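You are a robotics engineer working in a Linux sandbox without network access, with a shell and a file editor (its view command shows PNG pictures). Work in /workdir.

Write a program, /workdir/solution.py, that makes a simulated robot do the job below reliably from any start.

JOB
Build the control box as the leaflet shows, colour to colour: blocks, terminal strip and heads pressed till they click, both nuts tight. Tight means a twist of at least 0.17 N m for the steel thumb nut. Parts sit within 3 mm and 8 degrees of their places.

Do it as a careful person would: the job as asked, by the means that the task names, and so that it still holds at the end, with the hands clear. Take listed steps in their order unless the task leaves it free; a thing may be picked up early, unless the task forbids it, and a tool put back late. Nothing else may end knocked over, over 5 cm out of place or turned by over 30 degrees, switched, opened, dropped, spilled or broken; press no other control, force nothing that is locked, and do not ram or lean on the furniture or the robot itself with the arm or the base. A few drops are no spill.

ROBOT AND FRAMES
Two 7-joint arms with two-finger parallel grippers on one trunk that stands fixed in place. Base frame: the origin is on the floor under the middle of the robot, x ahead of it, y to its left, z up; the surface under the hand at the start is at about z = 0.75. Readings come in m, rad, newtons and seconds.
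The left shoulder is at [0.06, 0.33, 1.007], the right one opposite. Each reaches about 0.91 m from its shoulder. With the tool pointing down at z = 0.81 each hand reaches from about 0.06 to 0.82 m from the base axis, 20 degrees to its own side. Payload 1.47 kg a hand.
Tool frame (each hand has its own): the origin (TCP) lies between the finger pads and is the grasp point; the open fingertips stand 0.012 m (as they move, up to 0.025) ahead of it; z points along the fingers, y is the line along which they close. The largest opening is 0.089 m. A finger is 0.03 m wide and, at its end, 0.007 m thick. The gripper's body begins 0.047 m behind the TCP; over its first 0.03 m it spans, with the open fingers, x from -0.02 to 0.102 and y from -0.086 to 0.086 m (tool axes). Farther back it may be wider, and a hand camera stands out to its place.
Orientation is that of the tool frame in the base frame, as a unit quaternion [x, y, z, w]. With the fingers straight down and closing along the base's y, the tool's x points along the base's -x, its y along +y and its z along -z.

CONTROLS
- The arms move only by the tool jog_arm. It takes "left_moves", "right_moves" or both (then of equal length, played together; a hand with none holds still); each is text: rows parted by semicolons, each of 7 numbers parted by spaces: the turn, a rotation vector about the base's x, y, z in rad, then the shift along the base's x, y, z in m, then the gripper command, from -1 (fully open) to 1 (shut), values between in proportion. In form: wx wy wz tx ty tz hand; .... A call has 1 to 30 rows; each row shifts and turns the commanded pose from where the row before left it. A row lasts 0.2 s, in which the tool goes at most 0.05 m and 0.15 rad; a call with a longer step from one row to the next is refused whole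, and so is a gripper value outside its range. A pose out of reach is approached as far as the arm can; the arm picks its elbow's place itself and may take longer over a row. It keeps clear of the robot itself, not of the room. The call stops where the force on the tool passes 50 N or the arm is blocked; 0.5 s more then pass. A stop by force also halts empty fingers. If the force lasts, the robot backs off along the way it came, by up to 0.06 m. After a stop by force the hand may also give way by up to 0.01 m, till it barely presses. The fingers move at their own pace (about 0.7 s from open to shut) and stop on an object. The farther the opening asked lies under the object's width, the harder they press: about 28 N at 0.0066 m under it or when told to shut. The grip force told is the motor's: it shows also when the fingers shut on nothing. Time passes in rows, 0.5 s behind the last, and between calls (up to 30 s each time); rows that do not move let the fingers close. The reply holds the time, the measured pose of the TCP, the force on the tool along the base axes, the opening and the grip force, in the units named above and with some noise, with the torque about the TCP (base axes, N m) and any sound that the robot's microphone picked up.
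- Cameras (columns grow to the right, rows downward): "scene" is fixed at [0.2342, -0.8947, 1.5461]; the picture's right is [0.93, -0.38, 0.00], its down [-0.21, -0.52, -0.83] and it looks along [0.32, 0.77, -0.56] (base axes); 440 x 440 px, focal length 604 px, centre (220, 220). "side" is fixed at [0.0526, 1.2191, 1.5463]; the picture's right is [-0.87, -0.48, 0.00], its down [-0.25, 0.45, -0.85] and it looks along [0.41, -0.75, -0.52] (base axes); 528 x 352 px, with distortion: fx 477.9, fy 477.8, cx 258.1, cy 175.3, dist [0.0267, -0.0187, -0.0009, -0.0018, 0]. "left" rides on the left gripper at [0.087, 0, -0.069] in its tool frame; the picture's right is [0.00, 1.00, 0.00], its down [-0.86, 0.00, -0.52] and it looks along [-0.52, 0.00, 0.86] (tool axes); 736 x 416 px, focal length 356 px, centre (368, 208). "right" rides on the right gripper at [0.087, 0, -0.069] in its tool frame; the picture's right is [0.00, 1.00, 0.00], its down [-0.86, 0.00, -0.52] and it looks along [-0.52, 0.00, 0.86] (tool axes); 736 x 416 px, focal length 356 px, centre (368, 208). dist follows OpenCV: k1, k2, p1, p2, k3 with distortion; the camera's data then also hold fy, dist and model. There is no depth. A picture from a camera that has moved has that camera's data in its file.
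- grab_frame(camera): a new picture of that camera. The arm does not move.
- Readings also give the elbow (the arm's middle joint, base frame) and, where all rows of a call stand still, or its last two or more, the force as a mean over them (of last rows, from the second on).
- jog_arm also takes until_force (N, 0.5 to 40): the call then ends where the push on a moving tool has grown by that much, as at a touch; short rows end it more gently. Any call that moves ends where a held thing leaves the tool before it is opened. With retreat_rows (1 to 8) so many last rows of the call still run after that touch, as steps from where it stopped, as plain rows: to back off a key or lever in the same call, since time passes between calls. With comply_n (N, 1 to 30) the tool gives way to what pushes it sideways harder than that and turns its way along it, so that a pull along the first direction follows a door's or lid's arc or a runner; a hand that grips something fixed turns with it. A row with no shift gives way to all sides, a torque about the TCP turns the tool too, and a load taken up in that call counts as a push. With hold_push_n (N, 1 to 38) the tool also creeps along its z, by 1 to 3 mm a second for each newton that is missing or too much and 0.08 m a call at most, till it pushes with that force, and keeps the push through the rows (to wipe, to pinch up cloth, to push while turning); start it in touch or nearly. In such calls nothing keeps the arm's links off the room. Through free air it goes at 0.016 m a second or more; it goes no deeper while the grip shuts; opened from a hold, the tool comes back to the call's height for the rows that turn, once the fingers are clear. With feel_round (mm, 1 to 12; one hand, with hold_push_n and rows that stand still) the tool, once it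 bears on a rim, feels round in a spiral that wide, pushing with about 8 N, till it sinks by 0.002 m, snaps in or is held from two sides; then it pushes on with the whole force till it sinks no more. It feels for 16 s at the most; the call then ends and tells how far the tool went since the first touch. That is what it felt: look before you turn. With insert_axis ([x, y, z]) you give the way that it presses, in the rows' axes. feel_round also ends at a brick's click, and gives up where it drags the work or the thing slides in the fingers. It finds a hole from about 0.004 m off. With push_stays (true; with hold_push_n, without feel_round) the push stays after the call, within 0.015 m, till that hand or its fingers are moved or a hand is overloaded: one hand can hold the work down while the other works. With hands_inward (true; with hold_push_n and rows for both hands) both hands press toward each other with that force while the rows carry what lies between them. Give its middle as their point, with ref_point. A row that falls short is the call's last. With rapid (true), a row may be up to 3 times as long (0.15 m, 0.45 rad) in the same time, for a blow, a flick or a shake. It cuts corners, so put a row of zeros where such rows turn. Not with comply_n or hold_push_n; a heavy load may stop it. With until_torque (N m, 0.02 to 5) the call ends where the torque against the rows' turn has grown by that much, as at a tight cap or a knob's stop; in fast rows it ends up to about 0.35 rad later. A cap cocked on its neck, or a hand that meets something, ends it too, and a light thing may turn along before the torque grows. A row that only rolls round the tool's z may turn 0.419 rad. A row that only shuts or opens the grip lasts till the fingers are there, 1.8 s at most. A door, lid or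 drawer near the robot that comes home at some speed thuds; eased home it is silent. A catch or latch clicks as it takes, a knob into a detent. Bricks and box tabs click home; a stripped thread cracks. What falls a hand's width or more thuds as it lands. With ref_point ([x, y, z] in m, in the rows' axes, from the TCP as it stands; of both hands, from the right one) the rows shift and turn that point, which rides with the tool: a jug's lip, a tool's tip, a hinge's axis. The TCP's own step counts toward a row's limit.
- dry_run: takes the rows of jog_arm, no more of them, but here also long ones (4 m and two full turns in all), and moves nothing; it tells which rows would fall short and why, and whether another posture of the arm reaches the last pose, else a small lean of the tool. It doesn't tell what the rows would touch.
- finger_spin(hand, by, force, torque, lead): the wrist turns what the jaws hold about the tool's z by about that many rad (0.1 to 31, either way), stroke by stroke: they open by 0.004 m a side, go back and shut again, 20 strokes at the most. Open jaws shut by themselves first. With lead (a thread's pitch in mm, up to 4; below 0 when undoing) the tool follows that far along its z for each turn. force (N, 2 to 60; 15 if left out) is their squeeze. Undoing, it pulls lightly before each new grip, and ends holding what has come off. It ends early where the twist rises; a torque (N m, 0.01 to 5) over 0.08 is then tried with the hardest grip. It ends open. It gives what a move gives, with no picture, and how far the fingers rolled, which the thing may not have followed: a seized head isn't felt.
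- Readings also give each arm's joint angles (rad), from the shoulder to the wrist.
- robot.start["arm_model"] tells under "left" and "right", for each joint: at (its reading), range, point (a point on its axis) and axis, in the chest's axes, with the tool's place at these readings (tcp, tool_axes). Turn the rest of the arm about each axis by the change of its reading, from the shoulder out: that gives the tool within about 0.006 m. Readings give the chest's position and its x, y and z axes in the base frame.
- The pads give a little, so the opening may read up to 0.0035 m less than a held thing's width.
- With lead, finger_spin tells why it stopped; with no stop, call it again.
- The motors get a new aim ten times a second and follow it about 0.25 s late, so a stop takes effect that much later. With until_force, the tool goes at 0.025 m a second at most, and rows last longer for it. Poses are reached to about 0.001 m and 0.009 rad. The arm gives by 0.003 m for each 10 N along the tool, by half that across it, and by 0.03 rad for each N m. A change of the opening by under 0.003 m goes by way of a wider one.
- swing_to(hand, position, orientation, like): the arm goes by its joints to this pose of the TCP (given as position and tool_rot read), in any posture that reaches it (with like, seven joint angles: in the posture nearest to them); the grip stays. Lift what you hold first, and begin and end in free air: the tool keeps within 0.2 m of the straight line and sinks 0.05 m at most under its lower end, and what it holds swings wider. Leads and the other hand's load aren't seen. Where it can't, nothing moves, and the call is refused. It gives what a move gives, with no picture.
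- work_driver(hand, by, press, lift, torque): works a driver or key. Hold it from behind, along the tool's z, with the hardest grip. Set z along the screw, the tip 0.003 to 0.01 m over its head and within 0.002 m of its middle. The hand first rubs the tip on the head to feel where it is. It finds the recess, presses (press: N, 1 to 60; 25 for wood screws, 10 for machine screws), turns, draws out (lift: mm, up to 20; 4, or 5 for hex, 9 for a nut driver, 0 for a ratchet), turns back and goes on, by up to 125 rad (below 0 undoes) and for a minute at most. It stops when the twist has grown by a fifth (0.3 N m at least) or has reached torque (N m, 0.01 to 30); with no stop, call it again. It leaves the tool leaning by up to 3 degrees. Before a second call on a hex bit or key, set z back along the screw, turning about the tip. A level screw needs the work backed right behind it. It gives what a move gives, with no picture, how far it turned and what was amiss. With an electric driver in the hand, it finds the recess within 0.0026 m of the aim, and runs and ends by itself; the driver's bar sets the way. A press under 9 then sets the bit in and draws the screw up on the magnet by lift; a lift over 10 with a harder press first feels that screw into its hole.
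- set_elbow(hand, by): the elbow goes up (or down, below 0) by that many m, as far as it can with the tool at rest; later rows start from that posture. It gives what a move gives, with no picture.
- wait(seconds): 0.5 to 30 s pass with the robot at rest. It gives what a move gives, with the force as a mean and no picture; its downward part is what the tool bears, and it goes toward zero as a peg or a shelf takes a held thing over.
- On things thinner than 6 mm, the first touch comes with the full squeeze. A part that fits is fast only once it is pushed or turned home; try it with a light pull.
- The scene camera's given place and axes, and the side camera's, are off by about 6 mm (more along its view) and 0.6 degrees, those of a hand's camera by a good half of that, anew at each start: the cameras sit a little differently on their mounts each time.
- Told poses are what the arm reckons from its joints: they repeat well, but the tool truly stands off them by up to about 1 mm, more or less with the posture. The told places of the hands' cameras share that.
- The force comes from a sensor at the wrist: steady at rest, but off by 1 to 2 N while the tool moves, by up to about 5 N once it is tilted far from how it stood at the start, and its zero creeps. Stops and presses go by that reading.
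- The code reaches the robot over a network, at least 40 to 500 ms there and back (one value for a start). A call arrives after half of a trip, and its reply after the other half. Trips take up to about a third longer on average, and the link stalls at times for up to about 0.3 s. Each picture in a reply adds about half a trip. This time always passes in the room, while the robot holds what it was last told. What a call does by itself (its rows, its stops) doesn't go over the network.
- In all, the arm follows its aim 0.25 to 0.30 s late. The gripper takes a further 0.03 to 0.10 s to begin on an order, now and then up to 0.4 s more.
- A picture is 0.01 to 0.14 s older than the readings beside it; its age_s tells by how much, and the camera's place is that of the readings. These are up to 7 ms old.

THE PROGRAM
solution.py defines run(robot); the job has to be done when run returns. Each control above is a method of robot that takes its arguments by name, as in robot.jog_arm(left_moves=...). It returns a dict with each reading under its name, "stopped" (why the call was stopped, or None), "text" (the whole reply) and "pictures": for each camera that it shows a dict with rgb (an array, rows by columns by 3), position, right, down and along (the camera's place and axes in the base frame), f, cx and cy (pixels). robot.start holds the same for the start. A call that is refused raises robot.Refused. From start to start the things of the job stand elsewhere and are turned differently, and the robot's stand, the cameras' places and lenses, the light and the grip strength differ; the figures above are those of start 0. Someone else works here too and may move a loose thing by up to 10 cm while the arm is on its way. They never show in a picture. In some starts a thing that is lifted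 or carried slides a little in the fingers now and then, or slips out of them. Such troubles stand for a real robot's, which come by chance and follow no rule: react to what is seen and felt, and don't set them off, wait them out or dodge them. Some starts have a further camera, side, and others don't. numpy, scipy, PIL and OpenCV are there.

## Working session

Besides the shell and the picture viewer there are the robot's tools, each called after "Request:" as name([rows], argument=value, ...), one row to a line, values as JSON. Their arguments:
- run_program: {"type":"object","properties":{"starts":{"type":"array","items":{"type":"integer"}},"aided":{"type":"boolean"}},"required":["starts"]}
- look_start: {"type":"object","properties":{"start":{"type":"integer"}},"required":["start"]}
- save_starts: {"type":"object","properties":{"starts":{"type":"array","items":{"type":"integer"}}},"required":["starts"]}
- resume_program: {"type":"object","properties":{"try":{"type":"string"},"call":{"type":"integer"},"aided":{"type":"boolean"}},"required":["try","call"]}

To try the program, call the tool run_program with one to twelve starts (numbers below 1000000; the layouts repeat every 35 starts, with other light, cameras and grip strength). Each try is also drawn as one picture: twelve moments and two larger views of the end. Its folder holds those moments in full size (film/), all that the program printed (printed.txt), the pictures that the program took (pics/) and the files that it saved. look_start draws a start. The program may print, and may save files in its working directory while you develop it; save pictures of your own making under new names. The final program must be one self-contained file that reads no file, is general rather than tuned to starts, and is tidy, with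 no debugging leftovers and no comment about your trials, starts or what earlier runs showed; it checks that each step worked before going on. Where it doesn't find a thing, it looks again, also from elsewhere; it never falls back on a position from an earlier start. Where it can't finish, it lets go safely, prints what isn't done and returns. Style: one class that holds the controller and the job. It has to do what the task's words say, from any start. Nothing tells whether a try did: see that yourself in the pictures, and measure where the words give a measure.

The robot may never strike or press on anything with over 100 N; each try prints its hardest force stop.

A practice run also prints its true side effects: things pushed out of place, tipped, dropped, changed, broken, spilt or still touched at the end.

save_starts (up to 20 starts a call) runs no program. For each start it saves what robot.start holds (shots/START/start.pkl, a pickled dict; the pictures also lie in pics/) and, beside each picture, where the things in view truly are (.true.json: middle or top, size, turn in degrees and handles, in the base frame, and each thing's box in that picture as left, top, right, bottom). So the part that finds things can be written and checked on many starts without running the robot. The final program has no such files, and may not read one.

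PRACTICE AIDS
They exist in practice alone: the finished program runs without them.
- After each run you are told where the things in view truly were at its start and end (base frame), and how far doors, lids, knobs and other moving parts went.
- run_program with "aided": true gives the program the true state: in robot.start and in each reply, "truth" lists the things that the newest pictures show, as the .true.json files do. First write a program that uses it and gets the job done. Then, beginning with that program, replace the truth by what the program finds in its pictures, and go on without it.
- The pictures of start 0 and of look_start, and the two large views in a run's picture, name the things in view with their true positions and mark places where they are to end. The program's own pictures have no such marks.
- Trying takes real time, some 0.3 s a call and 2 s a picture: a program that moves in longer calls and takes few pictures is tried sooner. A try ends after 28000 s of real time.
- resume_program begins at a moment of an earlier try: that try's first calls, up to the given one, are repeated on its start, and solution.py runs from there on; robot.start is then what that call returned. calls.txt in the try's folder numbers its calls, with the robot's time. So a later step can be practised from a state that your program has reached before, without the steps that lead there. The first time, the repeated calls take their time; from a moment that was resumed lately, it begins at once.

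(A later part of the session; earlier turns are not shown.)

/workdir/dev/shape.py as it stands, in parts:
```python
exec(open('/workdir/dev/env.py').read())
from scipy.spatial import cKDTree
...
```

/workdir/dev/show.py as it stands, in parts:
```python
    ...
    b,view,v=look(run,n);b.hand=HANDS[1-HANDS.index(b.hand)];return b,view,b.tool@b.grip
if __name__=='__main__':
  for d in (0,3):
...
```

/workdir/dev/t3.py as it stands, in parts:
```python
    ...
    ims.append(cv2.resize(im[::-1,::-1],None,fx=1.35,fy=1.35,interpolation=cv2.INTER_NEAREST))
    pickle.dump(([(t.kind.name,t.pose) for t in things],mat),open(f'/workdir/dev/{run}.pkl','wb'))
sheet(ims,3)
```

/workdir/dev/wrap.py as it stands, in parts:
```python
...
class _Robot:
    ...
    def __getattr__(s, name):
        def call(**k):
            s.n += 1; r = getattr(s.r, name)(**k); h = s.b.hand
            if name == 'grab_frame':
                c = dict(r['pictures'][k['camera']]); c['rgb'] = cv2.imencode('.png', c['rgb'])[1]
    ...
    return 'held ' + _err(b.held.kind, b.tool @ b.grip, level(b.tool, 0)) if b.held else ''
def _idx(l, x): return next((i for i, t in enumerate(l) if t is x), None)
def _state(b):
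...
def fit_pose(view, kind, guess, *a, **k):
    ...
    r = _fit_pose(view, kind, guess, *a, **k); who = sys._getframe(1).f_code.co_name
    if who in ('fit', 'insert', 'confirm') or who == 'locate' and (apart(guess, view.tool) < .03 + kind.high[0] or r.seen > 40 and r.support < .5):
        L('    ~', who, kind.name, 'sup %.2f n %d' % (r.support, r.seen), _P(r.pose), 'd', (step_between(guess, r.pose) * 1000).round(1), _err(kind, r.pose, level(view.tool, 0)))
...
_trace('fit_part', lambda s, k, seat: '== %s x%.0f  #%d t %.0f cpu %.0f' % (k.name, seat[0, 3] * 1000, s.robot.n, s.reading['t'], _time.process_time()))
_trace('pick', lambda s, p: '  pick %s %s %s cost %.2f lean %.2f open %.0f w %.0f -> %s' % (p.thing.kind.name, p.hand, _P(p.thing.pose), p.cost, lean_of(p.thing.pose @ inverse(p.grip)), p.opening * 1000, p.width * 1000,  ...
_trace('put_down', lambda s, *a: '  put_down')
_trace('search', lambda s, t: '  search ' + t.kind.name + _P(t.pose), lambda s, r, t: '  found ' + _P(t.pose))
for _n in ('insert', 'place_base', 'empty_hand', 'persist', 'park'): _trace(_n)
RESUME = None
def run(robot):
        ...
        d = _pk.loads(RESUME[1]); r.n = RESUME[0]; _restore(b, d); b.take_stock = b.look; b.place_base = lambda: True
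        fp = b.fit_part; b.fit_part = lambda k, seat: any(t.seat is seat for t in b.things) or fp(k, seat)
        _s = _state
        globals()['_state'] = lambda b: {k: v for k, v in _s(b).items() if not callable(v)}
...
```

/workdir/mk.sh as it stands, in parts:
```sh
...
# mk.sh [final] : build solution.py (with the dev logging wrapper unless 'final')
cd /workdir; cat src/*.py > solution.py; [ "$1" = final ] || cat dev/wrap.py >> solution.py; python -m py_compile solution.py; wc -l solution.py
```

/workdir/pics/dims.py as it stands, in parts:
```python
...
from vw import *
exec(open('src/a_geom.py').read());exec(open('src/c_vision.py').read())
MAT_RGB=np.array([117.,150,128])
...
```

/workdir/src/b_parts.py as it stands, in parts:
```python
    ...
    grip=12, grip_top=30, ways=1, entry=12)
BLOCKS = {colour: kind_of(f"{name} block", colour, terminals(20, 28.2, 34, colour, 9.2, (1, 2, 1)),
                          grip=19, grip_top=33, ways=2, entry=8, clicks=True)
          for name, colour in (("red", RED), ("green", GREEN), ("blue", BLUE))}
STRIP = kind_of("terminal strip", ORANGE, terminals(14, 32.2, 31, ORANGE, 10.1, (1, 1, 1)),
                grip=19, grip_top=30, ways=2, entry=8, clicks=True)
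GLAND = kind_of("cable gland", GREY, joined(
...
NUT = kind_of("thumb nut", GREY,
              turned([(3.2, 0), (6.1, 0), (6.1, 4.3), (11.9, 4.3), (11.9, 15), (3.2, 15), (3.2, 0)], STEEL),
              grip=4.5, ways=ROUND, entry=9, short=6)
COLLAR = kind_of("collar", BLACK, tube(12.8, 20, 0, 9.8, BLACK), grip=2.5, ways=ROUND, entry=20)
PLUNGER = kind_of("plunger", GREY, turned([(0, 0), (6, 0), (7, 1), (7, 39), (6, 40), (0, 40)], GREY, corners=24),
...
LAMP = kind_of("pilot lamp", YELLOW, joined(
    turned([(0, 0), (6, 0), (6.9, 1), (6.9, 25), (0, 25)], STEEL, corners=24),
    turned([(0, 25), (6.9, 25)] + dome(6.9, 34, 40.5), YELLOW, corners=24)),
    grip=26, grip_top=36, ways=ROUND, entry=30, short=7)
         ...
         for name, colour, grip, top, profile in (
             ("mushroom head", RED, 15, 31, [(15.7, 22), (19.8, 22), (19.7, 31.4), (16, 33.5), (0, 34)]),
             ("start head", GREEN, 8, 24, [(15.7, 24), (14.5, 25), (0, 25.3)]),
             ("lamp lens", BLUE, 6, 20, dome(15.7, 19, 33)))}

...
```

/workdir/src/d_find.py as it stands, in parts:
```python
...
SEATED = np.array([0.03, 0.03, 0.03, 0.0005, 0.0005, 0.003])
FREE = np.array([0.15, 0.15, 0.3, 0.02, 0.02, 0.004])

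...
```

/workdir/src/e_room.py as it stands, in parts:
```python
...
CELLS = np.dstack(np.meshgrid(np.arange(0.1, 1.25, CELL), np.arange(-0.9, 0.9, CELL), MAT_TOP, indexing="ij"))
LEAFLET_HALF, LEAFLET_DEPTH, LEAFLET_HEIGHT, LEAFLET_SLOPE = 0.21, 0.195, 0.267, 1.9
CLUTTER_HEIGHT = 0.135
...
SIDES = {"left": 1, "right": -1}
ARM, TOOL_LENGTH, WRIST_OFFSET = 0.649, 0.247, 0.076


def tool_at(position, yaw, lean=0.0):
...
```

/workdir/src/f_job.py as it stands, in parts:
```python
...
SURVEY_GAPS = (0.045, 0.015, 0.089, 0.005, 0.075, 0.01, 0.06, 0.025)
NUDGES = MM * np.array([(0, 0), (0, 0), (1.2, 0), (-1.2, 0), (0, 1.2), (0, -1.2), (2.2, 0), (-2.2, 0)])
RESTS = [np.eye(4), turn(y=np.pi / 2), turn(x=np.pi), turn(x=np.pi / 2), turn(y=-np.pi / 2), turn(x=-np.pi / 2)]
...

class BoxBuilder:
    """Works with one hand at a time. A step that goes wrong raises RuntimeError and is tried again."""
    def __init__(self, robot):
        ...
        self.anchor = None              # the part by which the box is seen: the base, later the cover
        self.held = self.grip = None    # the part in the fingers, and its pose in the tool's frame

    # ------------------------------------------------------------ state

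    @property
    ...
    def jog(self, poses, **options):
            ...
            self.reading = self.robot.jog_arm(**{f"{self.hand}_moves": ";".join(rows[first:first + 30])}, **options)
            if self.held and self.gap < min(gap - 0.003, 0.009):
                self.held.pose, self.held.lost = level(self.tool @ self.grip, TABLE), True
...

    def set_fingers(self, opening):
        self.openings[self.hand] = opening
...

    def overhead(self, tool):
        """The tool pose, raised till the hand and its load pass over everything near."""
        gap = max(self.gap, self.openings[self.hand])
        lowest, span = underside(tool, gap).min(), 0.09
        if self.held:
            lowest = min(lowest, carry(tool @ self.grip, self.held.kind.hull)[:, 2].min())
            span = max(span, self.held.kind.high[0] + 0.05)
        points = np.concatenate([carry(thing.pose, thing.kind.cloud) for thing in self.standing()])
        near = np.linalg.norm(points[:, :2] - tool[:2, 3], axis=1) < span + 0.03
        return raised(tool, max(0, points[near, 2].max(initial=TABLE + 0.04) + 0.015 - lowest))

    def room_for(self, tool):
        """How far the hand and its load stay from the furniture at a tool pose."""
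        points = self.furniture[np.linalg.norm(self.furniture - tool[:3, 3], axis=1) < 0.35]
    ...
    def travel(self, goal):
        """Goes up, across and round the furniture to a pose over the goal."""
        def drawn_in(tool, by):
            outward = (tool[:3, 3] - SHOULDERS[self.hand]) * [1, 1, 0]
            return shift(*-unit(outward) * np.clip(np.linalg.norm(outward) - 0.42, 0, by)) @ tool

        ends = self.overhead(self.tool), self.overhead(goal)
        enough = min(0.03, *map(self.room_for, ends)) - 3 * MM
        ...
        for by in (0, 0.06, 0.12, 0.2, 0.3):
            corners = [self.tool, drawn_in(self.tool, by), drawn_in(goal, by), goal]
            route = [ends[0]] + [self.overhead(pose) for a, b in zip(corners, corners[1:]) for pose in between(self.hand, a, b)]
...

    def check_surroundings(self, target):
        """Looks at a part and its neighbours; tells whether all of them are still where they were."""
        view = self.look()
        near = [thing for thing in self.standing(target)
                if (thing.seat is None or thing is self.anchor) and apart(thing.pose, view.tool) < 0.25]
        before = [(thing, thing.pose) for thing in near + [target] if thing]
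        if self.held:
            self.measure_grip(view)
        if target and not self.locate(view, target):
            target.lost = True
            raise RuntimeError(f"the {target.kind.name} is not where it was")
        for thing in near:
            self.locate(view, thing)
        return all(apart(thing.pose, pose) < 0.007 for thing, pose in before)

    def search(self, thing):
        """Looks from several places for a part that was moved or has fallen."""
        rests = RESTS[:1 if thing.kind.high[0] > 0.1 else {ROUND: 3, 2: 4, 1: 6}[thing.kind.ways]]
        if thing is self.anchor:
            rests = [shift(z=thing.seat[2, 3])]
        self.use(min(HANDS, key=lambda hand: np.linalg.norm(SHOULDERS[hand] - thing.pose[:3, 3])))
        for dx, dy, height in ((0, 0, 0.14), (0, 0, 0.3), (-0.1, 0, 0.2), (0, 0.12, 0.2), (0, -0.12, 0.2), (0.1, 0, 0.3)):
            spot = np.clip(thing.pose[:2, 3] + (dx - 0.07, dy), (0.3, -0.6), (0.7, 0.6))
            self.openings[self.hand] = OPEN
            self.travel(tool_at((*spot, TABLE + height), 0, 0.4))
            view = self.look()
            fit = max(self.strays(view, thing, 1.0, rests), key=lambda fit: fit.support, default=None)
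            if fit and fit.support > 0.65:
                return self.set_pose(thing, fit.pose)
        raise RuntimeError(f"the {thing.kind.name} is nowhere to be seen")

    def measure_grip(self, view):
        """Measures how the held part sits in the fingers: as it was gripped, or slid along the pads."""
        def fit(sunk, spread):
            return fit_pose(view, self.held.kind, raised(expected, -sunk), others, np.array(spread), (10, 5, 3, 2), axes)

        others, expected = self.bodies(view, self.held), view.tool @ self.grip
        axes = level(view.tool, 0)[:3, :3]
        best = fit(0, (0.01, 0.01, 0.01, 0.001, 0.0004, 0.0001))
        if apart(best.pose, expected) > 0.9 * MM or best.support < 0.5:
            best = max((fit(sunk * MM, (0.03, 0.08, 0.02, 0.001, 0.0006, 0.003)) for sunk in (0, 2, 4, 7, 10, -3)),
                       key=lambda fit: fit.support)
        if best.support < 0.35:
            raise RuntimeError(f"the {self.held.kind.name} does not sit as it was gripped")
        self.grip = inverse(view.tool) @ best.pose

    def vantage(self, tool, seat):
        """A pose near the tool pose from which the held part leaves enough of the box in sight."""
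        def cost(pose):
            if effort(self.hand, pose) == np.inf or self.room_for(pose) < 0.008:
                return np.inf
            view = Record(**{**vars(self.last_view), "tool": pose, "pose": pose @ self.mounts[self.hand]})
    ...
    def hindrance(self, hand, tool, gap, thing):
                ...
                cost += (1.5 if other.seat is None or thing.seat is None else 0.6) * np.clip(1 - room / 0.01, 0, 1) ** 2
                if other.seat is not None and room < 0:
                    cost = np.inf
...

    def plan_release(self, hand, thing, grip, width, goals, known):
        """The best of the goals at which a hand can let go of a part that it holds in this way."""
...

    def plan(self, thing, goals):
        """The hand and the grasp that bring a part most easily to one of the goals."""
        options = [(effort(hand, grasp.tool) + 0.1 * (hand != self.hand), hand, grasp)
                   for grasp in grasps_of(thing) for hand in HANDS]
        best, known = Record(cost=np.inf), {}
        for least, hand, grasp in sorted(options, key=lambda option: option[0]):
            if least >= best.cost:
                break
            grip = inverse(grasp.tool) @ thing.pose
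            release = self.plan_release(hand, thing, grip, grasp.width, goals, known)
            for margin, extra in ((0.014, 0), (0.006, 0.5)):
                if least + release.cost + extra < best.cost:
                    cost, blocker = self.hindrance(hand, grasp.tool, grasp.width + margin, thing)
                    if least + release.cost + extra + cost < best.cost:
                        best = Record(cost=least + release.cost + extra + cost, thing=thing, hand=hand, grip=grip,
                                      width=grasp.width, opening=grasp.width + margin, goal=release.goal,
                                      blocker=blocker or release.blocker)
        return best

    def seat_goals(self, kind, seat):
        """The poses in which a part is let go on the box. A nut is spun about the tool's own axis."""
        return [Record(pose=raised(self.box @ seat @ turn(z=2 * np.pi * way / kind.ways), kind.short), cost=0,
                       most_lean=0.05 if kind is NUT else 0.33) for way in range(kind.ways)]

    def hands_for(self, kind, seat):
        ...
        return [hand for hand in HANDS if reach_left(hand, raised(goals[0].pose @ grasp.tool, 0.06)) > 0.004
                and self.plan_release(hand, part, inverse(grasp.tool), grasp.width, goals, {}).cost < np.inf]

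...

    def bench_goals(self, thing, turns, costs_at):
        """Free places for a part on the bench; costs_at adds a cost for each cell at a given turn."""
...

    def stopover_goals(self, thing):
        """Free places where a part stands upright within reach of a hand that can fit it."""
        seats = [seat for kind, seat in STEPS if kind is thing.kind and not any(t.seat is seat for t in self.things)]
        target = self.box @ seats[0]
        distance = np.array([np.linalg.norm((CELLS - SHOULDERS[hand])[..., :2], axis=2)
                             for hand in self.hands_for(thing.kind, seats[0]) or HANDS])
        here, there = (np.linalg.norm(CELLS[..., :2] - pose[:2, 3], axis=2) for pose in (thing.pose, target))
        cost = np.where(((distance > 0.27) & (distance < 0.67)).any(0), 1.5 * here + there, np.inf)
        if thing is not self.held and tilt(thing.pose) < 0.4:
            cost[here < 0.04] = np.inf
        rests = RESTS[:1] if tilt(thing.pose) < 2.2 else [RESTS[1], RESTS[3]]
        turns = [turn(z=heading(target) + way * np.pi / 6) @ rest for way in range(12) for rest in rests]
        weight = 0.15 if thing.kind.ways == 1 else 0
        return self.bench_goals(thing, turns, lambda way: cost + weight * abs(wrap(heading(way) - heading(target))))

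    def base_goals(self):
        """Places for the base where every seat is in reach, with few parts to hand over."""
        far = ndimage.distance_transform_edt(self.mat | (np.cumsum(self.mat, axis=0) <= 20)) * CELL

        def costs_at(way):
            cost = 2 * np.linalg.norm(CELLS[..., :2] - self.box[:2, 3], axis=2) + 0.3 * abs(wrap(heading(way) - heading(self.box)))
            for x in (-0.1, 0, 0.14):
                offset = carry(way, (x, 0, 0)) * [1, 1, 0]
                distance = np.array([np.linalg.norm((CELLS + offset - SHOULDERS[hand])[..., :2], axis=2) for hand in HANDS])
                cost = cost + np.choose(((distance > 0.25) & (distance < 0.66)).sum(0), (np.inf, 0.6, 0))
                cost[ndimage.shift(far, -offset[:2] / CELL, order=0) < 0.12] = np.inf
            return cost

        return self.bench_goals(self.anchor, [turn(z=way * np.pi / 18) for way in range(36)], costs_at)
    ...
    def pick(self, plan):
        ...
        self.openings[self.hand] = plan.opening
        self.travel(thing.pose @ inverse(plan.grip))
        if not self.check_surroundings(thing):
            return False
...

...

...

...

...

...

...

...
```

View /tmp/a.png

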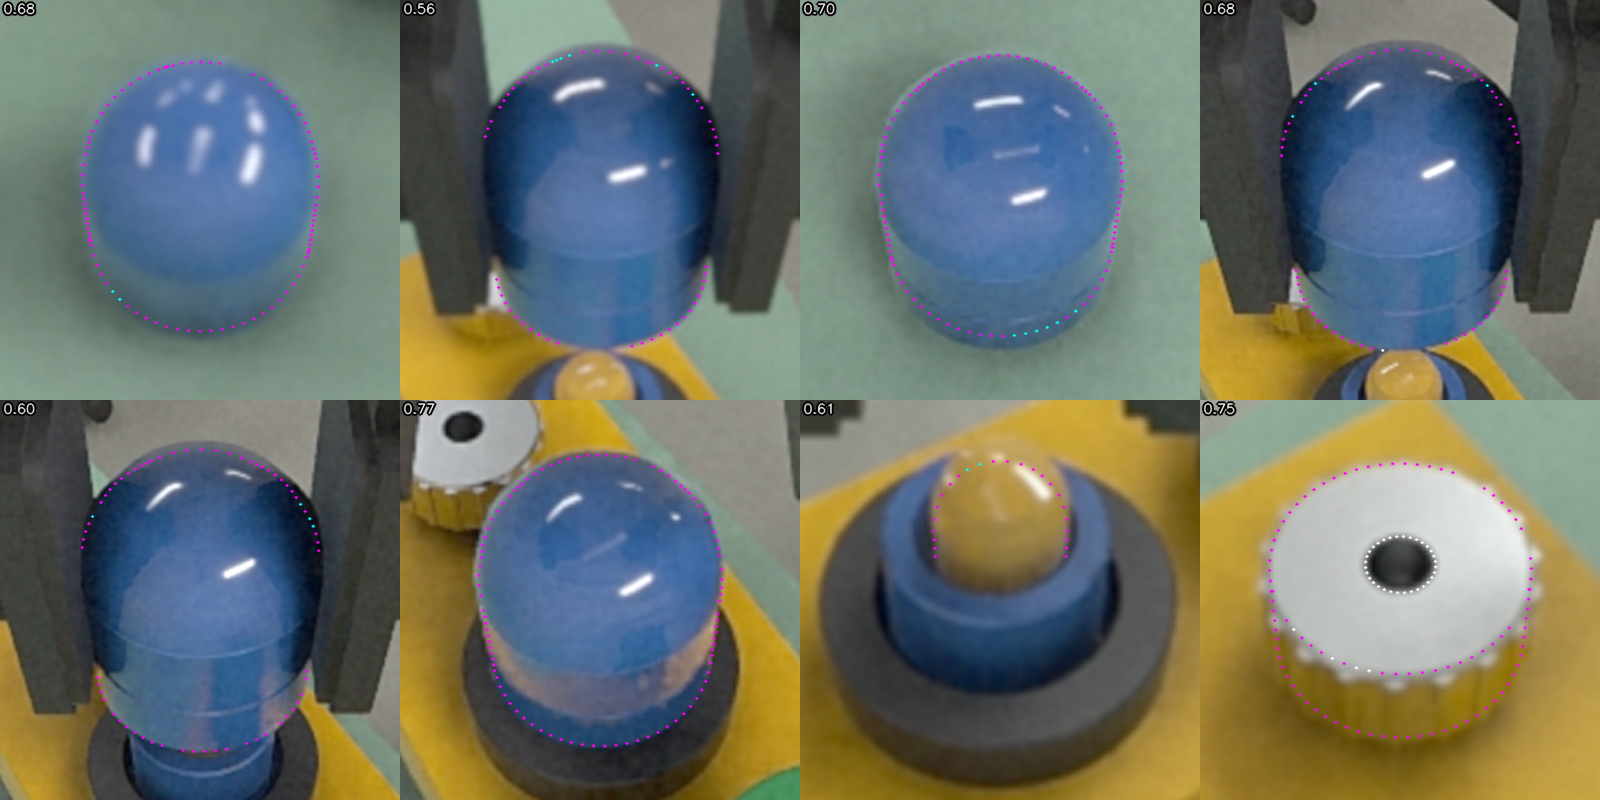

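```bash
cd /workdir && export OMP_NUM_THREADS=1 OPENBLAS_NUM_THREADS=1 && cat > dev/ed.py <<'EOF'
import re
class F:
    def __init__(s,n): s.p='/workdir/'+n; s.s=open(s.p).read()
    def __enter__(s): return s
    def __exit__(s,t,*a):
        if t is None: open(s.p,'w').write(s.s)
    def rep(s,a,b,n=1):
        assert s.s.count(a)>=1 and (n==0 or s.s.count(a)==n),(s.s.count(a),a); s.s=s.s.replace(a,b)
    def span(s,name):
        m=re.search(r'^( {0,4})def %s\('%name,s.s,re.M); assert m,name
        e=re.compile(r'\n+(?= {0,%d}\S)|\n*\Z'%len(m[1])).search(s.s,m.end()); return m.start(),e.start(),e.end()
    def fn(s,name,new):
        a,b,c=s.span(name); s.s=s.s[:a]+(new.strip('\n')+s.s[b:] if new else s.s[c:])
    def before(s,name,new):
        a,b,c=s.span(name); s.s=s.s[:a]+new.strip('\n')+('\n\n' if s.s[a]==' ' else '\n\n\n')+s.s[a:]
EOF
python - <<'EOF'
exec(open('/workdir/dev/ed.py').read())
with F('src/b_parts.py') as f:
    f.rep("terminals(20, 28.2, 34, colour, 9.2, (1, 2, 1))","terminals(20, 28.2, 34.1, colour, 9.2, (0.8, 1.8, 0.8))")
    f.rep("terminals(14, 32.2, 31, ORANGE, 10.1, (1, 1, 1))","terminals(14, 32.2, 32, ORANGE, 10.2, (0.8, 0.8, 0.8))")
    f.rep("grip=19, grip_top=30","grip=19, grip_top=31")
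    f.rep("(11.9, 15), (3.2, 15)","(11.9, 15.4), (3.2, 15.4)")
    f.rep('''COLLAR = kind_of("collar", BLACK, tube(12.8, 20, 0, 9.8, BLACK), grip=2.5, ways=ROUND, entry=20)''',
'''COLLAR = kind_of("collar", BLACK, turned([(13.5, 0), (19.6, 0), (20.1, 0.5), (20.1, 9.5), (13.5, 9.5), (12.8, 8.8),
                                          (12.8, 0.9), (13.5, 0)], BLACK), grip=2.5, ways=ROUND, entry=20)''')
    f.rep("dome(6.9, 34, 40.5)","dome(6.9, 34, 41)");f.rep("(6.9, 25), (0, 25)","(6.9, 25.5), (0, 25.5)");f.rep("[(0, 25), (6.9, 25)]","[(0, 25.5), (6.9, 25.5)]")
    f.rep("(15.7, 22), (19.8, 22), (19.7, 31.4), (16, 33.5)","(15.7, 21.6), (19.9, 21.6), (19.8, 30.7), (16.5, 33.2)")
    f.rep("dome(15.7, 19, 33)","dome(15.7, 19, 33.7)")
with F('src/e_room.py') as f:
    f.fn('grasps_of','''
def squared(kind, grip):
    """A part's pose in the tool's frame once the pads have pressed it square and to the middle."""
    across, middle = np.array([0.0, 1.0, 0.0]), UP * kind.high[2] / 2
    pose = shift(*carry(grip, middle) * (1 - across))
    if kind.ways == ROUND:
        axis = unit(grip[:3, 2] * (1 - across))
        pose[:3, :3] = np.c_[np.cross(across, axis), across, axis]
    else:
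        face = grip[:3, abs(grip[1, :3]).argmax()]
        pivot = unit(np.cross(face, across) * face[1])
        pose[:3, :3] = (turn(*pivot * np.arccos(min(abs(face[1]), 1))) @ grip)[:3, :3]
    return pose @ shift(*-middle)


def grasps_of(thing):
    """Ways to take a part from above or at a lean."""
    kind, pose = thing.kind, thing.pose
    upright = tilt(pose) < 0.4
    if kind.ways == ROUND and abs(pose[2, 2]) > 0.98:
        yaws = np.arange(ROUND) * 2 * np.pi / ROUND
    else:
        axes = [np.cross(UP, pose[:3, 2])] if kind.ways == ROUND else pose[:3, 2 - kind.ways if upright else 0:2].T
        yaws = [np.arctan2(a[1], a[0]) + side * np.pi / 2 for a in axes if abs(a[2]) < 0.72 for side in (-1, 1)]
    corners = carry(pose, kind.hull)
    if upright:
        low, high = carry(pose, [(kind.grip_x, 0, kind.grip), (kind.grip_x, 0, kind.grip_top)])
        middle, low, high = (low + high) / 2, low[2], high[2]
    else:
        middle = carry(pose, UP * min((kind.grip + kind.grip_top) / 2, 0.65 * kind.high[2]))
        low, high = max(corners[:, 2].min() + 2.5 * MM, middle[2] - 10 * MM), corners[:, 2].max()
    pad = MM * np.mgrid[-15:16:2, 0:1, -30:1:2].reshape(3, -1).T
    for yaw in yaws:
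        for lean in LEANS:
            tool = tool_at((0, 0, 0), yaw, lean)
            width = np.ptp(kind.hull @ squared(kind, inverse(tool) @ pose)[1, :3])
            face = carry(tool, pad + UP * tip_of(min(width, OPEN)))
            bottom = face[:, 2].min()
            touching = face[face[:, 2] - bottom <= high - low].mean(0)
            tool = shift(*(middle - touching)[:2], low - bottom) @ tool
            span = 2 * abs((corners - middle) @ tool[:3, 1]).max()
            if span < OPEN - 0.01:
                yield Record(tool=tool, grip=squared(kind, inverse(tool) @ pose), width=width, span=span)
''')
    f.rep("ARM, TOOL_LENGTH, WRIST_OFFSET = 0.649, 0.247, 0.076\n","ARM, TOOL_LENGTH, WRIST_OFFSET = 0.649, 0.247, 0.076\nLEANS = (0, 0.25, -0.25, 0.45, -0.52, 0.62, 0.78, 0.92, 1.05)\n")
    f.before('cost_of','''
def drawn_in(hand, tool, by):
    """The tool pose, nearer to the shoulder by that much, but no nearer than is comfortable."""
    outward = (tool[:3, 3] - SHOULDERS[hand]) * [1, 1, 0]
    return shift(*-unit(outward) * np.clip(by, 0, max(np.linalg.norm(outward) - 0.42, 0))) @ tool
''')
with F('src/f_job.py') as f:
    a=f.s.index('NUDGES =');b=f.s.index('class BoxBuilder')
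    f.s=f.s[:a]+'''NUDGES = MM * np.array([(0, 0), (0, 0), (1.3, 0), (-1.3, 0), (0, 1.3), (0, -1.3), (2.5, 0), (-2.5, 0)])
RESTS = [np.eye(4), turn(y=np.pi / 2), turn(y=np.pi), turn(x=np.pi / 2), turn(y=-np.pi / 2), turn(x=-np.pi / 2)]
SEEN_WELL = 0.55
RELEASE = 7 * MM
TIGHT, TORQUE_AIM = 0.17, 0.21


'''+f.s[b:]
    f.rep("""its pose in the tool's frame

""","""its pose in the tool's frame
        self.clicked = False

""")
    f.rep("""            if self.held and self.gap < min(""","""            self.clicked |= "snap" in self.reading.get("heard", "")
            if self.held and self.gap < min(""")
    f.fn('overhead','''
    def overhead(self, tool):
        """The tool pose, raised till the hand and its load pass over all that is near or may be moved near."""
        gap = max(self.gap, self.openings[self.hand])
        lowest, span = underside(tool, gap).min(), 0.17
        if self.held:
            lowest = min(lowest, carry(tool @ self.grip, self.held.kind.hull)[:, 2].min())
            span = max(span, self.held.kind.high[0] + 0.11)
        points = np.concatenate([carry(thing.pose, thing.kind.cloud) for thing in self.things if thing is not self.held])
        near = np.linalg.norm(points[:, :2] - tool[:2, 3], axis=1) < span
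        tool = raised(tool, max(0, points[near, 2].max(initial=TABLE + 0.04) + 0.015 - lowest))
        return drawn_in(self.hand, tool, 2 * MM - reach_left(self.hand, tool))
''')
    f.rep('''        def drawn_in(tool, by):
            outward = (tool[:3, 3] - SHOULDERS[self.hand]) * [1, 1, 0]
            return shift(*-unit(outward) * np.clip(np.linalg.norm(outward) - 0.42, 0, by)) @ tool

''','')
    f.rep("drawn_in(self.tool, by), drawn_in(goal, by)","drawn_in(self.hand, self.tool, by), drawn_in(self.hand, goal, by)")
    f.fn('check_surroundings','''
    def check_surroundings(self, target):
        """Looks at a part and its neighbours; tells whether all of them are still where they were."""
        view = self.look()
        near = [thing for thing in self.standing(target)
                if (thing.seat is None or thing is self.anchor) and apart(thing.pose, view.tool) < 0.25]
        before = [(thing, thing.pose) for thing in near + [target] if thing]
        if self.held:
            self.measure_grip(view)
        if target and not self.locate(view, target):
            self.search(target)
            return False
        for thing in near:
            self.locate(view, thing)
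        return all(apart(thing.pose, pose) < 0.007 for thing, pose in before)
''')
    f.fn('search','''
    def search(self, thing):
        """Looks from several places, near ones first, for a part that was moved or has fallen."""
        thing.lost = True
        rests = RESTS[:1 if thing.kind.high[0] > 0.1 else {ROUND: 3, 2: 4, 1: 6}[thing.kind.ways]]
        if thing is self.anchor:
            rests = [shift(z=thing.seat[2, 3])]
        x, y = thing.pose[:2, 3]
        spots = [(x - 0.07 + dx, y + dy, height) for dx, dy, height in (
            (0, 0, 0.16), (0, 0, 0.3), (-0.1, 0, 0.2), (0, 0.12, 0.2), (0, -0.12, 0.2), (0.1, 0, 0.3))]
        spots += [(x, y * SIDES[hand], 0.3) for hand in HANDS for x, y in SURVEYS[0] if not self.held]
        for x, y, height in spots:
            goal = tool_at((np.clip(x, 0.3, 0.75), y, TABLE + height), 0, 0.4)
            if not self.held:
                self.use(min(HANDS, key=lambda hand: 0.2 * (hand != self.hand) - reach_left(hand, goal)))
                self.openings[self.hand] = OPEN
            self.travel(goal if self.room_for(goal) > 0.02 else raised(goal, 0.33 - height))
            fit = max(self.strays(self.look(), thing, 1.5, rests), key=lambda fit: fit.support, default=None)
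            if fit and fit.support > 0.65:
                return self.set_pose(thing, fit.pose)
        raise LookupError(f"the {thing.kind.name} is nowhere to be seen")
''')
    f.fn('measure_grip','''
    def measure_grip(self, view):
        """Measures how the held part sits in the fingers: as it was gripped, or slid along the pads."""
        def fit(sunk, swung, spread):
            guess = raised(pads @ turn(y=swung) @ inverse(pads) @ expected, -sunk * MM)
            return fit_pose(lenient(view), self.held.kind, guess, others, spread, (10, 5, 3, 2), level(pads, 0)[:3, :3])

        others, expected = self.bodies(view, self.held), view.tool @ self.grip
        pads = view.tool @ shift(z=tip_of(self.gap) - 7 * MM)
        best = fit(0, 0, GRIPPED)
        moved = apart(best.pose, expected) > 1.2 * MM
        if moved or best.support < 0.72:
            slid = max((fit(sunk, swung, SLID) for sunk in (0, 3, 7, -3) for swung in (0, 0.15, -0.15, 0.3, -0.3)),
                       key=lambda fit: fit.support - 10 * abs(fit.pose[2, 3] - expected[2, 3]))
            if slid.support > best.support + (-0.02 if moved else 0.12):
                best = slid
        if best.support < 0.4:
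            raise RuntimeError(f"the {self.held.kind.name} does not sit as it was gripped")
        self.grip = inverse(view.tool) @ best.pose
''')
    f.rep("if other.seat is not None and room < 0:","if other.seat is not None and room < (-2 * MM if self.held else 0):")
    f.fn('plan_release','''
    def plan_release(self, hand, thing, grip, width, goals):
        """The best of the goals at which a hand can let go of a part that it holds in this way."""
        options = []
        for goal in goals:
            tool = goal.pose @ inverse(grip)
            if lean_of(tool) <= goal.most_lean and abs(tool[2, 1]) < 0.2:
                options.append((goal.cost + 1.5 * effort(hand, tool), tool, goal))
        best = Record(cost=np.inf)
        for least, tool, goal in sorted(options, key=lambda option: option[0]):
            if least >= best.cost:
                break
            cost, blocker = self.hindrance(hand, tool, width + RELEASE, thing)
            if least + cost < best.cost and self.leads_on(thing, goal):
                best = Record(cost=least + cost, blocker=blocker, goal=goal.pose)
        return best

    def leads_on(self, thing, goal):
        """Whether a part that is set down at a goal can be taken on from there, if it has to be."""
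        if goal.onward is not None:
            pose, thing.pose = thing.pose, goal.pose
            plan = self.plan(thing, goal.onward)
            thing.pose, goal.onward = pose, None
            if plan.cost == np.inf:
                goal.cost = np.inf
        return goal.cost < np.inf
''')
    f.fn('plan','''
    def plan(self, thing, goals):
        """The hand and the grasp that bring a part most easily to one of the goals."""
        options = [(effort(hand, grasp.tool) + 0.1 * (hand != self.hand), hand, grasp)
                   for grasp in grasps_of(thing) for hand in HANDS]
        best, releases = Record(cost=np.inf), {}
        for least, hand, grasp in sorted(options, key=lambda option: option[0]):
            if least >= best.cost:
                break
            key = hand, *grasp.grip.round(3).ravel()
            if key not in releases:
                releases[key] = self.plan_release(hand, thing, grasp.grip, grasp.width, goals)
            for margin, extra in ((0.014, 0), (0.006, 0.5)):
                known, opening = least + releases[key].cost + extra, min(grasp.span + margin, OPEN)
                cost, blocker = self.hindrance(hand, grasp.tool, opening, thing) if known < best.cost else (0, None)
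                if known + cost < best.cost:
                    best = Record(cost=known + cost, thing=thing, hand=hand, hold=inverse(thing.pose) @ grasp.tool,
                                  width=grasp.width, opening=opening, blocker=blocker or releases[key].blocker)
        return best
''')
    f.rep("""cost=0,
                       most_lean=0.05 if kind is NUT else 0.33)""","""cost=0,
                       most_lean=0.07 if kind is NUT else 0.45 if self.held else 0.3, onward=None)
               """)
    f.rep("inverse(grasp.tool), grasp.width, goals, {})","grasp.grip, grasp.width, goals)")
    f.fn('bench_goals','''
    def bench_goals(self, thing, ways, costs, onward=None):
        """The best free places on the bench, one for each zone, for a part turned in any of these ways."""
        points, radius = spine(thing.kind, ways[0])
        room = self.free_room(thing)
        spare = np.min([ndimage.shift(room, -point / CELL, order=0) for point in points - points.mean(0)], axis=0) - radius
        costs = costs + np.where(spare > 0.006, 3 * np.clip(1 - spare / 0.05, 0, 1) ** 2, np.inf)
        goals = []
        for cell in ndimage.minimum_position(costs, ZONES, np.unique(ZONES[costs < np.inf])) if costs.min() < np.inf else []:
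            for way in ways:
                spot = CELLS[cell][:2] - spine(thing.kind, way)[0].mean(0)
                pose = shift(*spot, TABLE - carry(way, thing.kind.hull)[:, 2].min()) @ way
                goals.append(Record(pose=pose, cost=costs[cell], most_lean=1.15, onward=onward))
        return goals
''')
    f.fn('stopover_goals','''
    def stopover_goals(self, thing):
        """Places on the bench that bring a part on: within reach of the other hand, or nearer to upright."""
        if thing is self.anchor:
            return self.base_goals()
        seat = next(seat for kind, seat in self.open_steps() if kind is thing.kind)
        here, there = (np.linalg.norm(CELLS[..., :2] - pose[:2, 3], axis=2) for pose in (thing.pose, self.box @ seat))
        reach = np.any([within_reach(hand) for hand in self.hands_for(thing.kind, seat) or HANDS], axis=0)
        yaws = [turn(z=heading(self.box) + way * np.pi / 6) for way in range(12)]
        goals, onward = [], self.seat_goals(thing.kind, seat)
        for quarters in range(quarters_of(thing.pose) + 1):
            costs = np.where(reach, 1.5 * here + there + 5 * quarters, np.inf)
            if thing is not self.held and quarters == quarters_of(thing.pose) and self.lies_flat(thing):
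                costs[here < 0.04] = np.inf
            ways = [yaw @ rest for yaw in yaws for rest in RESTS if quarters_of(rest) == quarters]
            groups = [[way] for way in ways] if thing.kind is COVER else [ways]
            onward = [goal for group in groups for goal in self.bench_goals(thing, group, costs, onward)]
            goals += onward
        return goals
''')
    f.fn('base_goals','''
    def base_goals(self):
        """Places for the base where every seat is in reach, best of both hands."""
        far = ndimage.distance_transform_edt(self.mat | (np.cumsum(self.mat, axis=0) <= 20)) * CELL
        goals = []
        for yaw in np.arange(36) * np.pi / 18:
            costs = 2 * np.linalg.norm(CELLS[..., :2] - self.box[:2, 3], axis=2) + 0.3 * abs(wrap(yaw - heading(self.box)))
            for offset in np.outer((-0.1, 0, 0.14), (np.cos(yaw), np.sin(yaw))):
                costs = costs + np.choose(sum(within_reach(hand, offset) * 1 for hand in HANDS), (np.inf, 0.6, 0))
                costs[ndimage.shift(far, -offset / CELL, order=0) < 0.12] = np.inf
            goals += self.bench_goals(self.anchor, [turn(z=yaw)], costs)
        return goals
''')
    f.before('bodies','''
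    def open_steps(self):
        return [(kind, seat) for kind, seat in STEPS if not any(thing.seat is seat for thing in self.things)]

    def lies_flat(self, thing):
        """Whether a part rests squarely on the bench, or on its seat."""
        floor = TABLE + (0 if thing.seat is None else thing.seat[2, 3])
        return abs(thing.pose[2, :3]).max() > 0.996 and abs(carry(thing.pose, thing.kind.hull)[:, 2].min() - floor) < 0.004
''')
    f.rep("self.travel(thing.pose @ inverse(plan.grip))","self.travel(thing.pose @ plan.hold)")
    f.rep("tool = thing.pose @ inverse(plan.grip)","tool = thing.pose @ plan.hold")
    f.rep("""        self.held, self.grip = thing, inverse(self.tool) @ thing.pose
        self.grip[1, 3] = plan.grip[1, 3]
""","""        self.held, self.grip = thing, squared(thing.kind, inverse(self.tool) @ thing.pose)
        self.clicked = False
""")
    f.rep("self.gap, goals, {})","self.gap, goals)")
    f.rep("def put_down(self, goals_now):","def put_down(self):");f.rep("self.release_pose(goals_now())","self.release_pose(self.stopover_goals(self.held))")
    f.rep('''free place of the bench."""
''','''free place of the bench."""
        self.held.pose = self.tool @ self.grip
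''')
    f.rep("self.put_down(self.base_goals if plan.thing is self.anchor else lambda: self.stopover_goals(plan.thing))","self.put_down()")
    f.fn('insert','''
    def insert(self, seat):
        """Brings the held part over its seat and lowers it in, trying again if it lands on a rim."""
        def aim(height):
            return raised(self.box @ place @ inverse(self.grip), height)

        def goes_in(force):
            self.lower(raised(self.tool, aim(-2 * MM)[2, 3] - self.tool[2, 3]), force)
            return self.tool[2, 3] < aim(2.5 * MM)[2, 3]

        kind, settled = self.held.kind, False
        entry = kind.entry - kind.short
        for nudge in NUDGES:
            for _ in range(0 if settled else 4):
                place = inverse(self.box) @ self.release_pose(self.seat_goals(kind, seat))
                self.travel(self.vantage(aim(0), seat))
                if self.check_surroundings(self.anchor):
                    break
            if not settled:
                self.travel(aim(entry))
            self.move(aim(entry + 0.012))
            view = self.look()
            self.measure_grip(view)
            fit = fit_pose(lenient(view), self.anchor.kind, self.anchor.pose, self.bodies(view, self.anchor), KNOWN, (5, 3, 2))
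            settled = (fit.support > 0.45 or fit.seen < 40) and lean_of(aim(0)) < self.seat_goals(kind, seat)[0].most_lean
            if settled:
                self.set_pose(self.anchor, fit.pose)
                self.close_in(shift(*self.tool[:2, :2] @ nudge) @ aim(entry))
                if goes_in(3) or self.wiggle() and goes_in(8):
                    return
                self.move(raised(self.tool, aim(entry + 0.006)[2, 3] - self.tool[2, 3]))
        raise RuntimeError(f"the {kind.name} does not go into its place")
''')
    f.rep("if goes_in(3) or self.wiggle() and goes_in(8):\n                    return","if goes_in(3):\n                    return\n                self.wiggle()\n                if goes_in(8):\n                    return")
    f.before('set_fingers','''
    def close_in(self, goal):
        """Comes to just over the goal in steps, each of which makes up for the joints' play in the last."""
        for height in (0.008, 0.005, 0.003):
            self.move(raised(goal, height))
            if height < 0.008 and apart(self.tool @ self.grip, goal @ self.grip) < 0.3 * MM:
                break

    def wiggle(self):
        """Circles a little under a light push, so that a part slips off a chamfer."""
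        circle = [shift(1.2 * MM * np.cos(angle), 1.2 * MM * np.sin(angle), -0.35 * MM * angle) @ self.tool
                  for angle in np.arange(1, 13) * np.pi / 4]
        self.jog(circle + [raised(self.tool, -3.5 * MM)], until_force=12)
''')
    f.fn('press_home','''
    def press_home(self):
        for force in (14, 19, 24, 30):
            if not self.clicked:
                self.lower(raised(self.tool, -0.022), force, MM)
        if not self.clicked:
            raise RuntimeError(f"the {self.held.kind.name} did not click")
''')
    f.fn('tighten','''
    def twist(self):
        """The torque about the upright tool; it reads true only at rest."""
        self.reading = self.robot.wait(seconds=0.7)
        return self.reading[f"{self.hand}_torque"][2]

    def spin_down(self):
        """Spins the held nut down its stud till the twist rises."""
        nut, self.held = self.held, None
        nut.pose, self.openings[self.hand] = self.tool @ self.grip, 2 * NUT.high[0] + 0.012
        for _ in range(6):
            self.reading = self.robot.finger_spin(hand=self.hand, by=12, force=15, torque=0.13, lead=1.0)
            if self.reading["stopped"]:
                break
        if "torque asked" not in (self.reading["stopped"] or ""):
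            nut.lost = True
            self.set_fingers(self.openings[self.hand])
            raise RuntimeError("the nut did not run down its stud")

    def tighten(self, seat):
        """Turns the nut on with the hardest grip, bit by bit, and measures the twist after each bit."""
        opening, most = self.openings[self.hand], 0
        for _ in range(4):
            position = (*self.tool[:2, 3], (self.box @ seat)[2, 3] + 3 * MM + tip_of(2 * NUT.high[0]))
            self.move(tool_at(position, bearing(self.hand, position) + 0.6))
            slack = self.twist()
            self.set_fingers(0)
            for _ in range(24):
                if most < TORQUE_AIM:
                    self.jog([self.tool @ turn(z=0.05)])
                    most = max(most, self.twist() - slack)
            self.set_fingers(opening)
            if most > TIGHT + 0.005:
                return
        raise LookupError(f"the fingers slip on the nut at a twist of {most:.2f} N m")
''')
    f.fn('confirm','''
    def confirm(self, thing, seat):
        """Checks in a picture, from other places if need be, that a part sits in its place."""
        above = self.overhead(self.tool)
        for offset in ((0, 0), (0, 0.04), (-0.04, -0.04)):
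            self.travel(shift(*above[:2, :2] @ offset) @ above)
            view = lenient(self.look())
            self.locate(view, self.anchor)
            place = self.box @ seat
            fit = fit_pose(view, thing.kind, place, self.bodies(view, thing), SEATED)
            if fit.support > 0.5 and np.linalg.norm((fit.pose - place)[:3, 3]) < 3 * MM and tilt(fit.pose) < np.radians(8):
                thing.pose, thing.seat = place, seat
                return
        thing.lost = True
        raise RuntimeError(f"the {thing.kind.name} does not sit in its place")
''')
    f.rep('''        if kind is NUT:
            self.tighten()
''','''        if kind is NUT:
            self.spin_down()
            self.tighten(seat)
''')
    f.rep("        plan.thing.seat = seat\n","")
    f.fn('empty_hand','')
    f.rep("                self.empty_hand()\n","                if self.held:\n                    self.put_down()\n")
    f.rep('''        steps = list(STEPS)
''','')
    f.rep('''            while steps:
                self.persist(self.fit_part, *steps[0])
                steps.pop(0)
''','''            for kind, seat in self.open_steps():
                self.persist(self.fit_part, kind, seat)
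''')
    f.rep('''except (RuntimeError, self.robot.Refused) as reason:
            print(f"Stopped, as {reason}. Not fitted: {', '.join(kind.name for kind, _ in steps)}.")''','''except (RuntimeError, LookupError, self.robot.Refused) as reason:
            print(f"Stopped, as {reason}. Not done: {', '.join(kind.name for kind, _ in self.open_steps())}.")''')
with F('src/a_geom.py') as f:
    f.before('level','''
def quarters_of(pose):
    """By how many quarter turns a part is tipped: 0 upright, 1 on its side, 2 upside down."""
    return round(tilt(pose) / (np.pi / 2))
''')
with F('src/e_room.py') as f:
    f.rep("LEAFLET_HALF, LEAFLET_DEPTH,","ZONES = (CELLS[..., 0] // 0.14 * 100 + CELLS[..., 1] // 0.14 + 50).astype(int)\nLEAFLET_HALF, LEAFLET_DEPTH,")
    f.before('drawn_in','''
def within_reach(hand, offset=(0, 0)):
    """The cells of the bench at which, or at that offset from which, a hand works at ease."""
    distance = np.linalg.norm(CELLS[..., :2] + offset - SHOULDERS[hand][:2], axis=2)
    return (distance > 0.26) & (distance < 0.665)
''')
with F('src/d_find.py') as f:
    f.rep("FREE = np","GRIPPED = np.array([0.01, 0.01, 0.01, 0.001, 0.0004, 0.0001])\nSLID = np.array([0.03, 0.1, 0.02, 0.002, 0.0006, 0.002])\nFREE = np")
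with F('dev/wrap.py') as f:
    f.rep("lean_of(p.thing.pose @ inverse(p.grip)), p.opening * 1000, p.width * 1000, _P(p.goal))","lean_of(p.thing.pose @ p.hold), p.opening * 1000, p.width * 1000, '')")
    f.rep("'empty_hand', ","")
    f.rep("""        fp = b.fit_part; b.fit_part = lambda k, seat: any(t.seat is seat for t in b.things) or fp(k, seat)
""","")
    f.rep("""            if name == 'grab_frame':""","""            _moves(s, r)
            if name == 'wait' and k['seconds'] > .6: L('      #%d twist' % s.n, r[h + '_torque'][2], r[h + '_finger_force'])
            if name == 'grab_frame':""")
    f.rep("def _idx(l, x)",'''_SEEN = {}
def _moves(s, r):
    for name in {t['name'] for t in r.get('truth') or []}:
        now = [t for t in r['truth'] if t['name'] == name]; old = _SEEN.setdefault(name, [])
        for t in now:
            c = np.array(t['centre'])
            if all(np.linalg.norm(c - o) > .004 for o in old):
                if s.n > 56 and not (s.b.held and _TN.get(s.b.held.kind.name, s.b.held.kind.name) == name and r[s.b.hand + '_finger_gap'] > .009): L('  * #%d moved' % s.n, name.split()[-1], t['centre'], 'y%d t%d' % (t['yaw'], t['tilt']))
                old.append(c)
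def _idx(l, x)''')
    f.rep("if who in ('fit', 'insert', 'confirm')","if who in ('insert', 'confirm') or who == 'fit' and a[1] is GRIPPED")
    f.rep("RESUME = None","""_mg = BoxBuilder.measure_grip
def _measure_grip(s, view):
    g = view.tool @ s.grip; _mg(s, view); p = view.tool @ s.grip
    d = step_between(g, p)
    if abs(d[3:]).max() > .001: L('  * grip', s.held.kind.name[-5:], (d[3:] @ level(view.tool, 0)[:3, :3] * 1000).round(1), 't%.0f' % np.degrees(tilt(p)), _err(s.held.kind, p, level(view.tool, 0)))
BoxBuilder.measure_grip = _measure_grip
RESUME = None""")
EOF
cat > dev/t4.py <<'EOF'
exec(open('/workdir/dev/env.py').read())
K=KN
class Sim(BoxBuilder):
    def pick(s,p):
        s.p=p;s.hand=p.hand;s.g=squared(p.thing.kind,inverse(p.hold));s.l0=lean_of(p.thing.pose@p.hold);return True
    def fin(s,goals,tag):
        p=s.p;g=s.plan_release(p.hand,p.thing,s.g,p.width,goals).goal
        print(p.thing.kind.name[-6:],p.hand[0],'c%.1f'%p.cost,'' if s.l0+lean_of(g@inverse(s.g))<.05 else 'lean %.2f/%.2f'%(s.l0,lean_of(g@inverse(s.g))),tag and 'RELAY %s y%d t%d'%(g[:2,3].round(2),np.degrees(heading(g)),np.degrees(tilt(g))),'%.0fs;'%(time.time()-s.t0),end=' ');s.t0=time.time()
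        s.set_pose(p.thing,g)
    def put_down(s): s.fin(s.stopover_goals(s.p.thing),'R')
    def insert(s,seat): s.fin(s.seat_goals(s.p.thing.kind,seat),'')
    press_home=tighten=spin_down=let_go=lambda *a:None
    def confirm(s,t,seat): t.seat=seat
def sim(run):
    T,mat=pickle.load(open(f'/workdir/dev/{run}.pkl','rb'));print('\n'+run)
    b=Sim(Record(start={},Refused=KeyError));b.things=[Record(kind=K[n],pose=p,seat=None,lost=False) for n,p in T];b.mat=mat;b.furniture=furniture_cloud(mat)
    b.anchor=[t for t in b.things if t.kind is BASE][0];b.anchor.seat=np.eye(4);b.t0=time.time();return b
def go(b):
    try:
        for i in range(6):
            if b.place_base(): break
        for st in b.open_steps():
            for i in range(6):
                if b.fit_part(*st): break
            else: print('LOOP')
    except RuntimeError as e: print('FAIL',e)
if __name__=='__main__':
  for run in sys.argv[1:]: go(sim(run))
EOF
sed -i 's/\[:60\]/[:80]/' dev/sum.py; ./mk.sh; python dev/t4.py 011_start{0,1,6,17,23,31}
```

```text
1523 solution.py

011_start0
 block l c0.7   1s;  block l c0.0   0s;  block l c1.0   0s;  gland l c1.0   0s;  strip l c1.4   0s; cover l c0.1   0s; mb nut l c0.0   0s; mb nut l c0.0   0s; collar r c2.1 lean 0.25/0.25  0s; collar r c1.7 lean 0.25/0.25  0s; collar r c2.7 lean 0.45/0.45 RELAY [ 0.67 -0.07] y-166 t0 4s; collar r c1.2   1s; lunger l c0.8   1s; lunger l c1.3   1s; t lamp l c1.5 lean 0.25/0.25  1s; m head l c0.0   0s; t head l c0.1   0s; p lens l c0.2   0s; 
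011_start1
base l c3.2  RELAY [0.59 0.62] y-40 t0 9s;  block l c0.8   1s;  block l c2.2 lean 0.25/0.25  0s;  block l c0.7   0s;  gland l c1.3   0s;  strip l c1.4   0s; cover l c0.1   0s; mb nut l c0.1   0s; mb nut l c1.5 lean 0.25/0.25 RELAY [0.7  0.15] y169 t0 2s; mb nut l c0.0   0s; collar l c0.7   1s; collar l c1.6 lean 0.25/0.25  0s; collar r c0.9  RELAY [ 0.63 -0.02] y-160 t0 2s; collar l c0.8   0s; lunger l c0.7   1s; lunger r c2.2 lean 0.25/0.25 RELAY [0.65 0.02] y-160 t0 2s; lunger l c0.8   1s; t lamp l c2.3 lean 0.45/0.45 RELAY [0.71 0.17] y169 t0 2s; t lamp l c0.7   0s; m head l c0.0   0s; t head l c0.1   0s; p lens l c1.2 lean 0.25/0.25  0s; 
011_start6
 block l c1.4 lean 0.25/0.25  1s;  block l c0.1   0s;  block l c0.8   0s;  gland l c1.2   0s;  strip l c3.5 lean 0.78/0.78 RELAY [ 0.58 -0.04] y55 t0 1s;  strip l c1.4   0s; cover l c0.3   0s; mb nut r c0.1   0s; mb nut r c4.4 lean 0.78/0.78 RELAY [ 0.58 -0.05] y-154 t0 1s; mb nut l c0.3   0s; collar r c0.8   1s; collar l c0.8   1s; collar r c1.8 lean 0.25/0.25  0s; lunger r c0.7   1s; lunger l c0.8   1s; t lamp r c1.6 lean 0.25/0.25  0s; m head r c0.0   0s; t head r c1.1 lean 0.25/0.25  0s; p lens r c1.2 lean 0.25/0.25  0s; 
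011_start17
base l c2.2  RELAY [ 0.45 -0.  ] y-90 t0 10s;  block l c0.7   1s;  block l c0.0   0s;  block l c0.7   0s;  gland l c1.2   0s;  strip l c1.7   0s; cover l c0.2   0s; mb nut l c0.0   0s; mb nut l c0.0   0s; collar l c0.7   1s; collar r c0.8   1s; collar r c2.4 lean 0.25/0.25  0s; lunger r c0.7   1s; lunger r c2.2 lean 0.45/0.45 RELAY [ 0.6  -0.06] y-149 t0 4s; lunger r c0.7   1s; t lamp r c0.7   1s; m head r c0.0   0s; t head r c0.1   0s; p lens r c0.2   0s; 
011_start23
 block l c0.6   1s;  block l c0.1   0s;  block l c0.7   0s;  gland l c1.1   0s; FAIL no hand can get at the part

011_start31
base l c2.5  RELAY [ 0.5  -0.16] y-90 t0 9s;  block l c0.7   1s;  block l c0.1   0s;  block l c0.9   0s;  gland l c3.1 lean 0.25/0.25  0s;  strip l c1.3   0s; cover l c2.2 lean 0.25/0.25  0s; mb nut r c0.1   0s; mb nut r c0.1   0s; collar r c0.7   0s; collar l c3.0 lean 0.62/0.62 RELAY [ 0.66 -0.04] y149 t0 10s; collar r c0.8   1s; collar r c3.4 lean 0.62/0.62 RELAY [ 0.71 -0.18] y-149 t0 4s; collar r c0.7   0s; lunger r c0.7   1s; lunger r c0.7   1s; t lamp r c1.5 lean 0.25/0.25  1s; m head r c0.0   0s; t head r c0.1   0s; p lens r c0.2   0s; 
```

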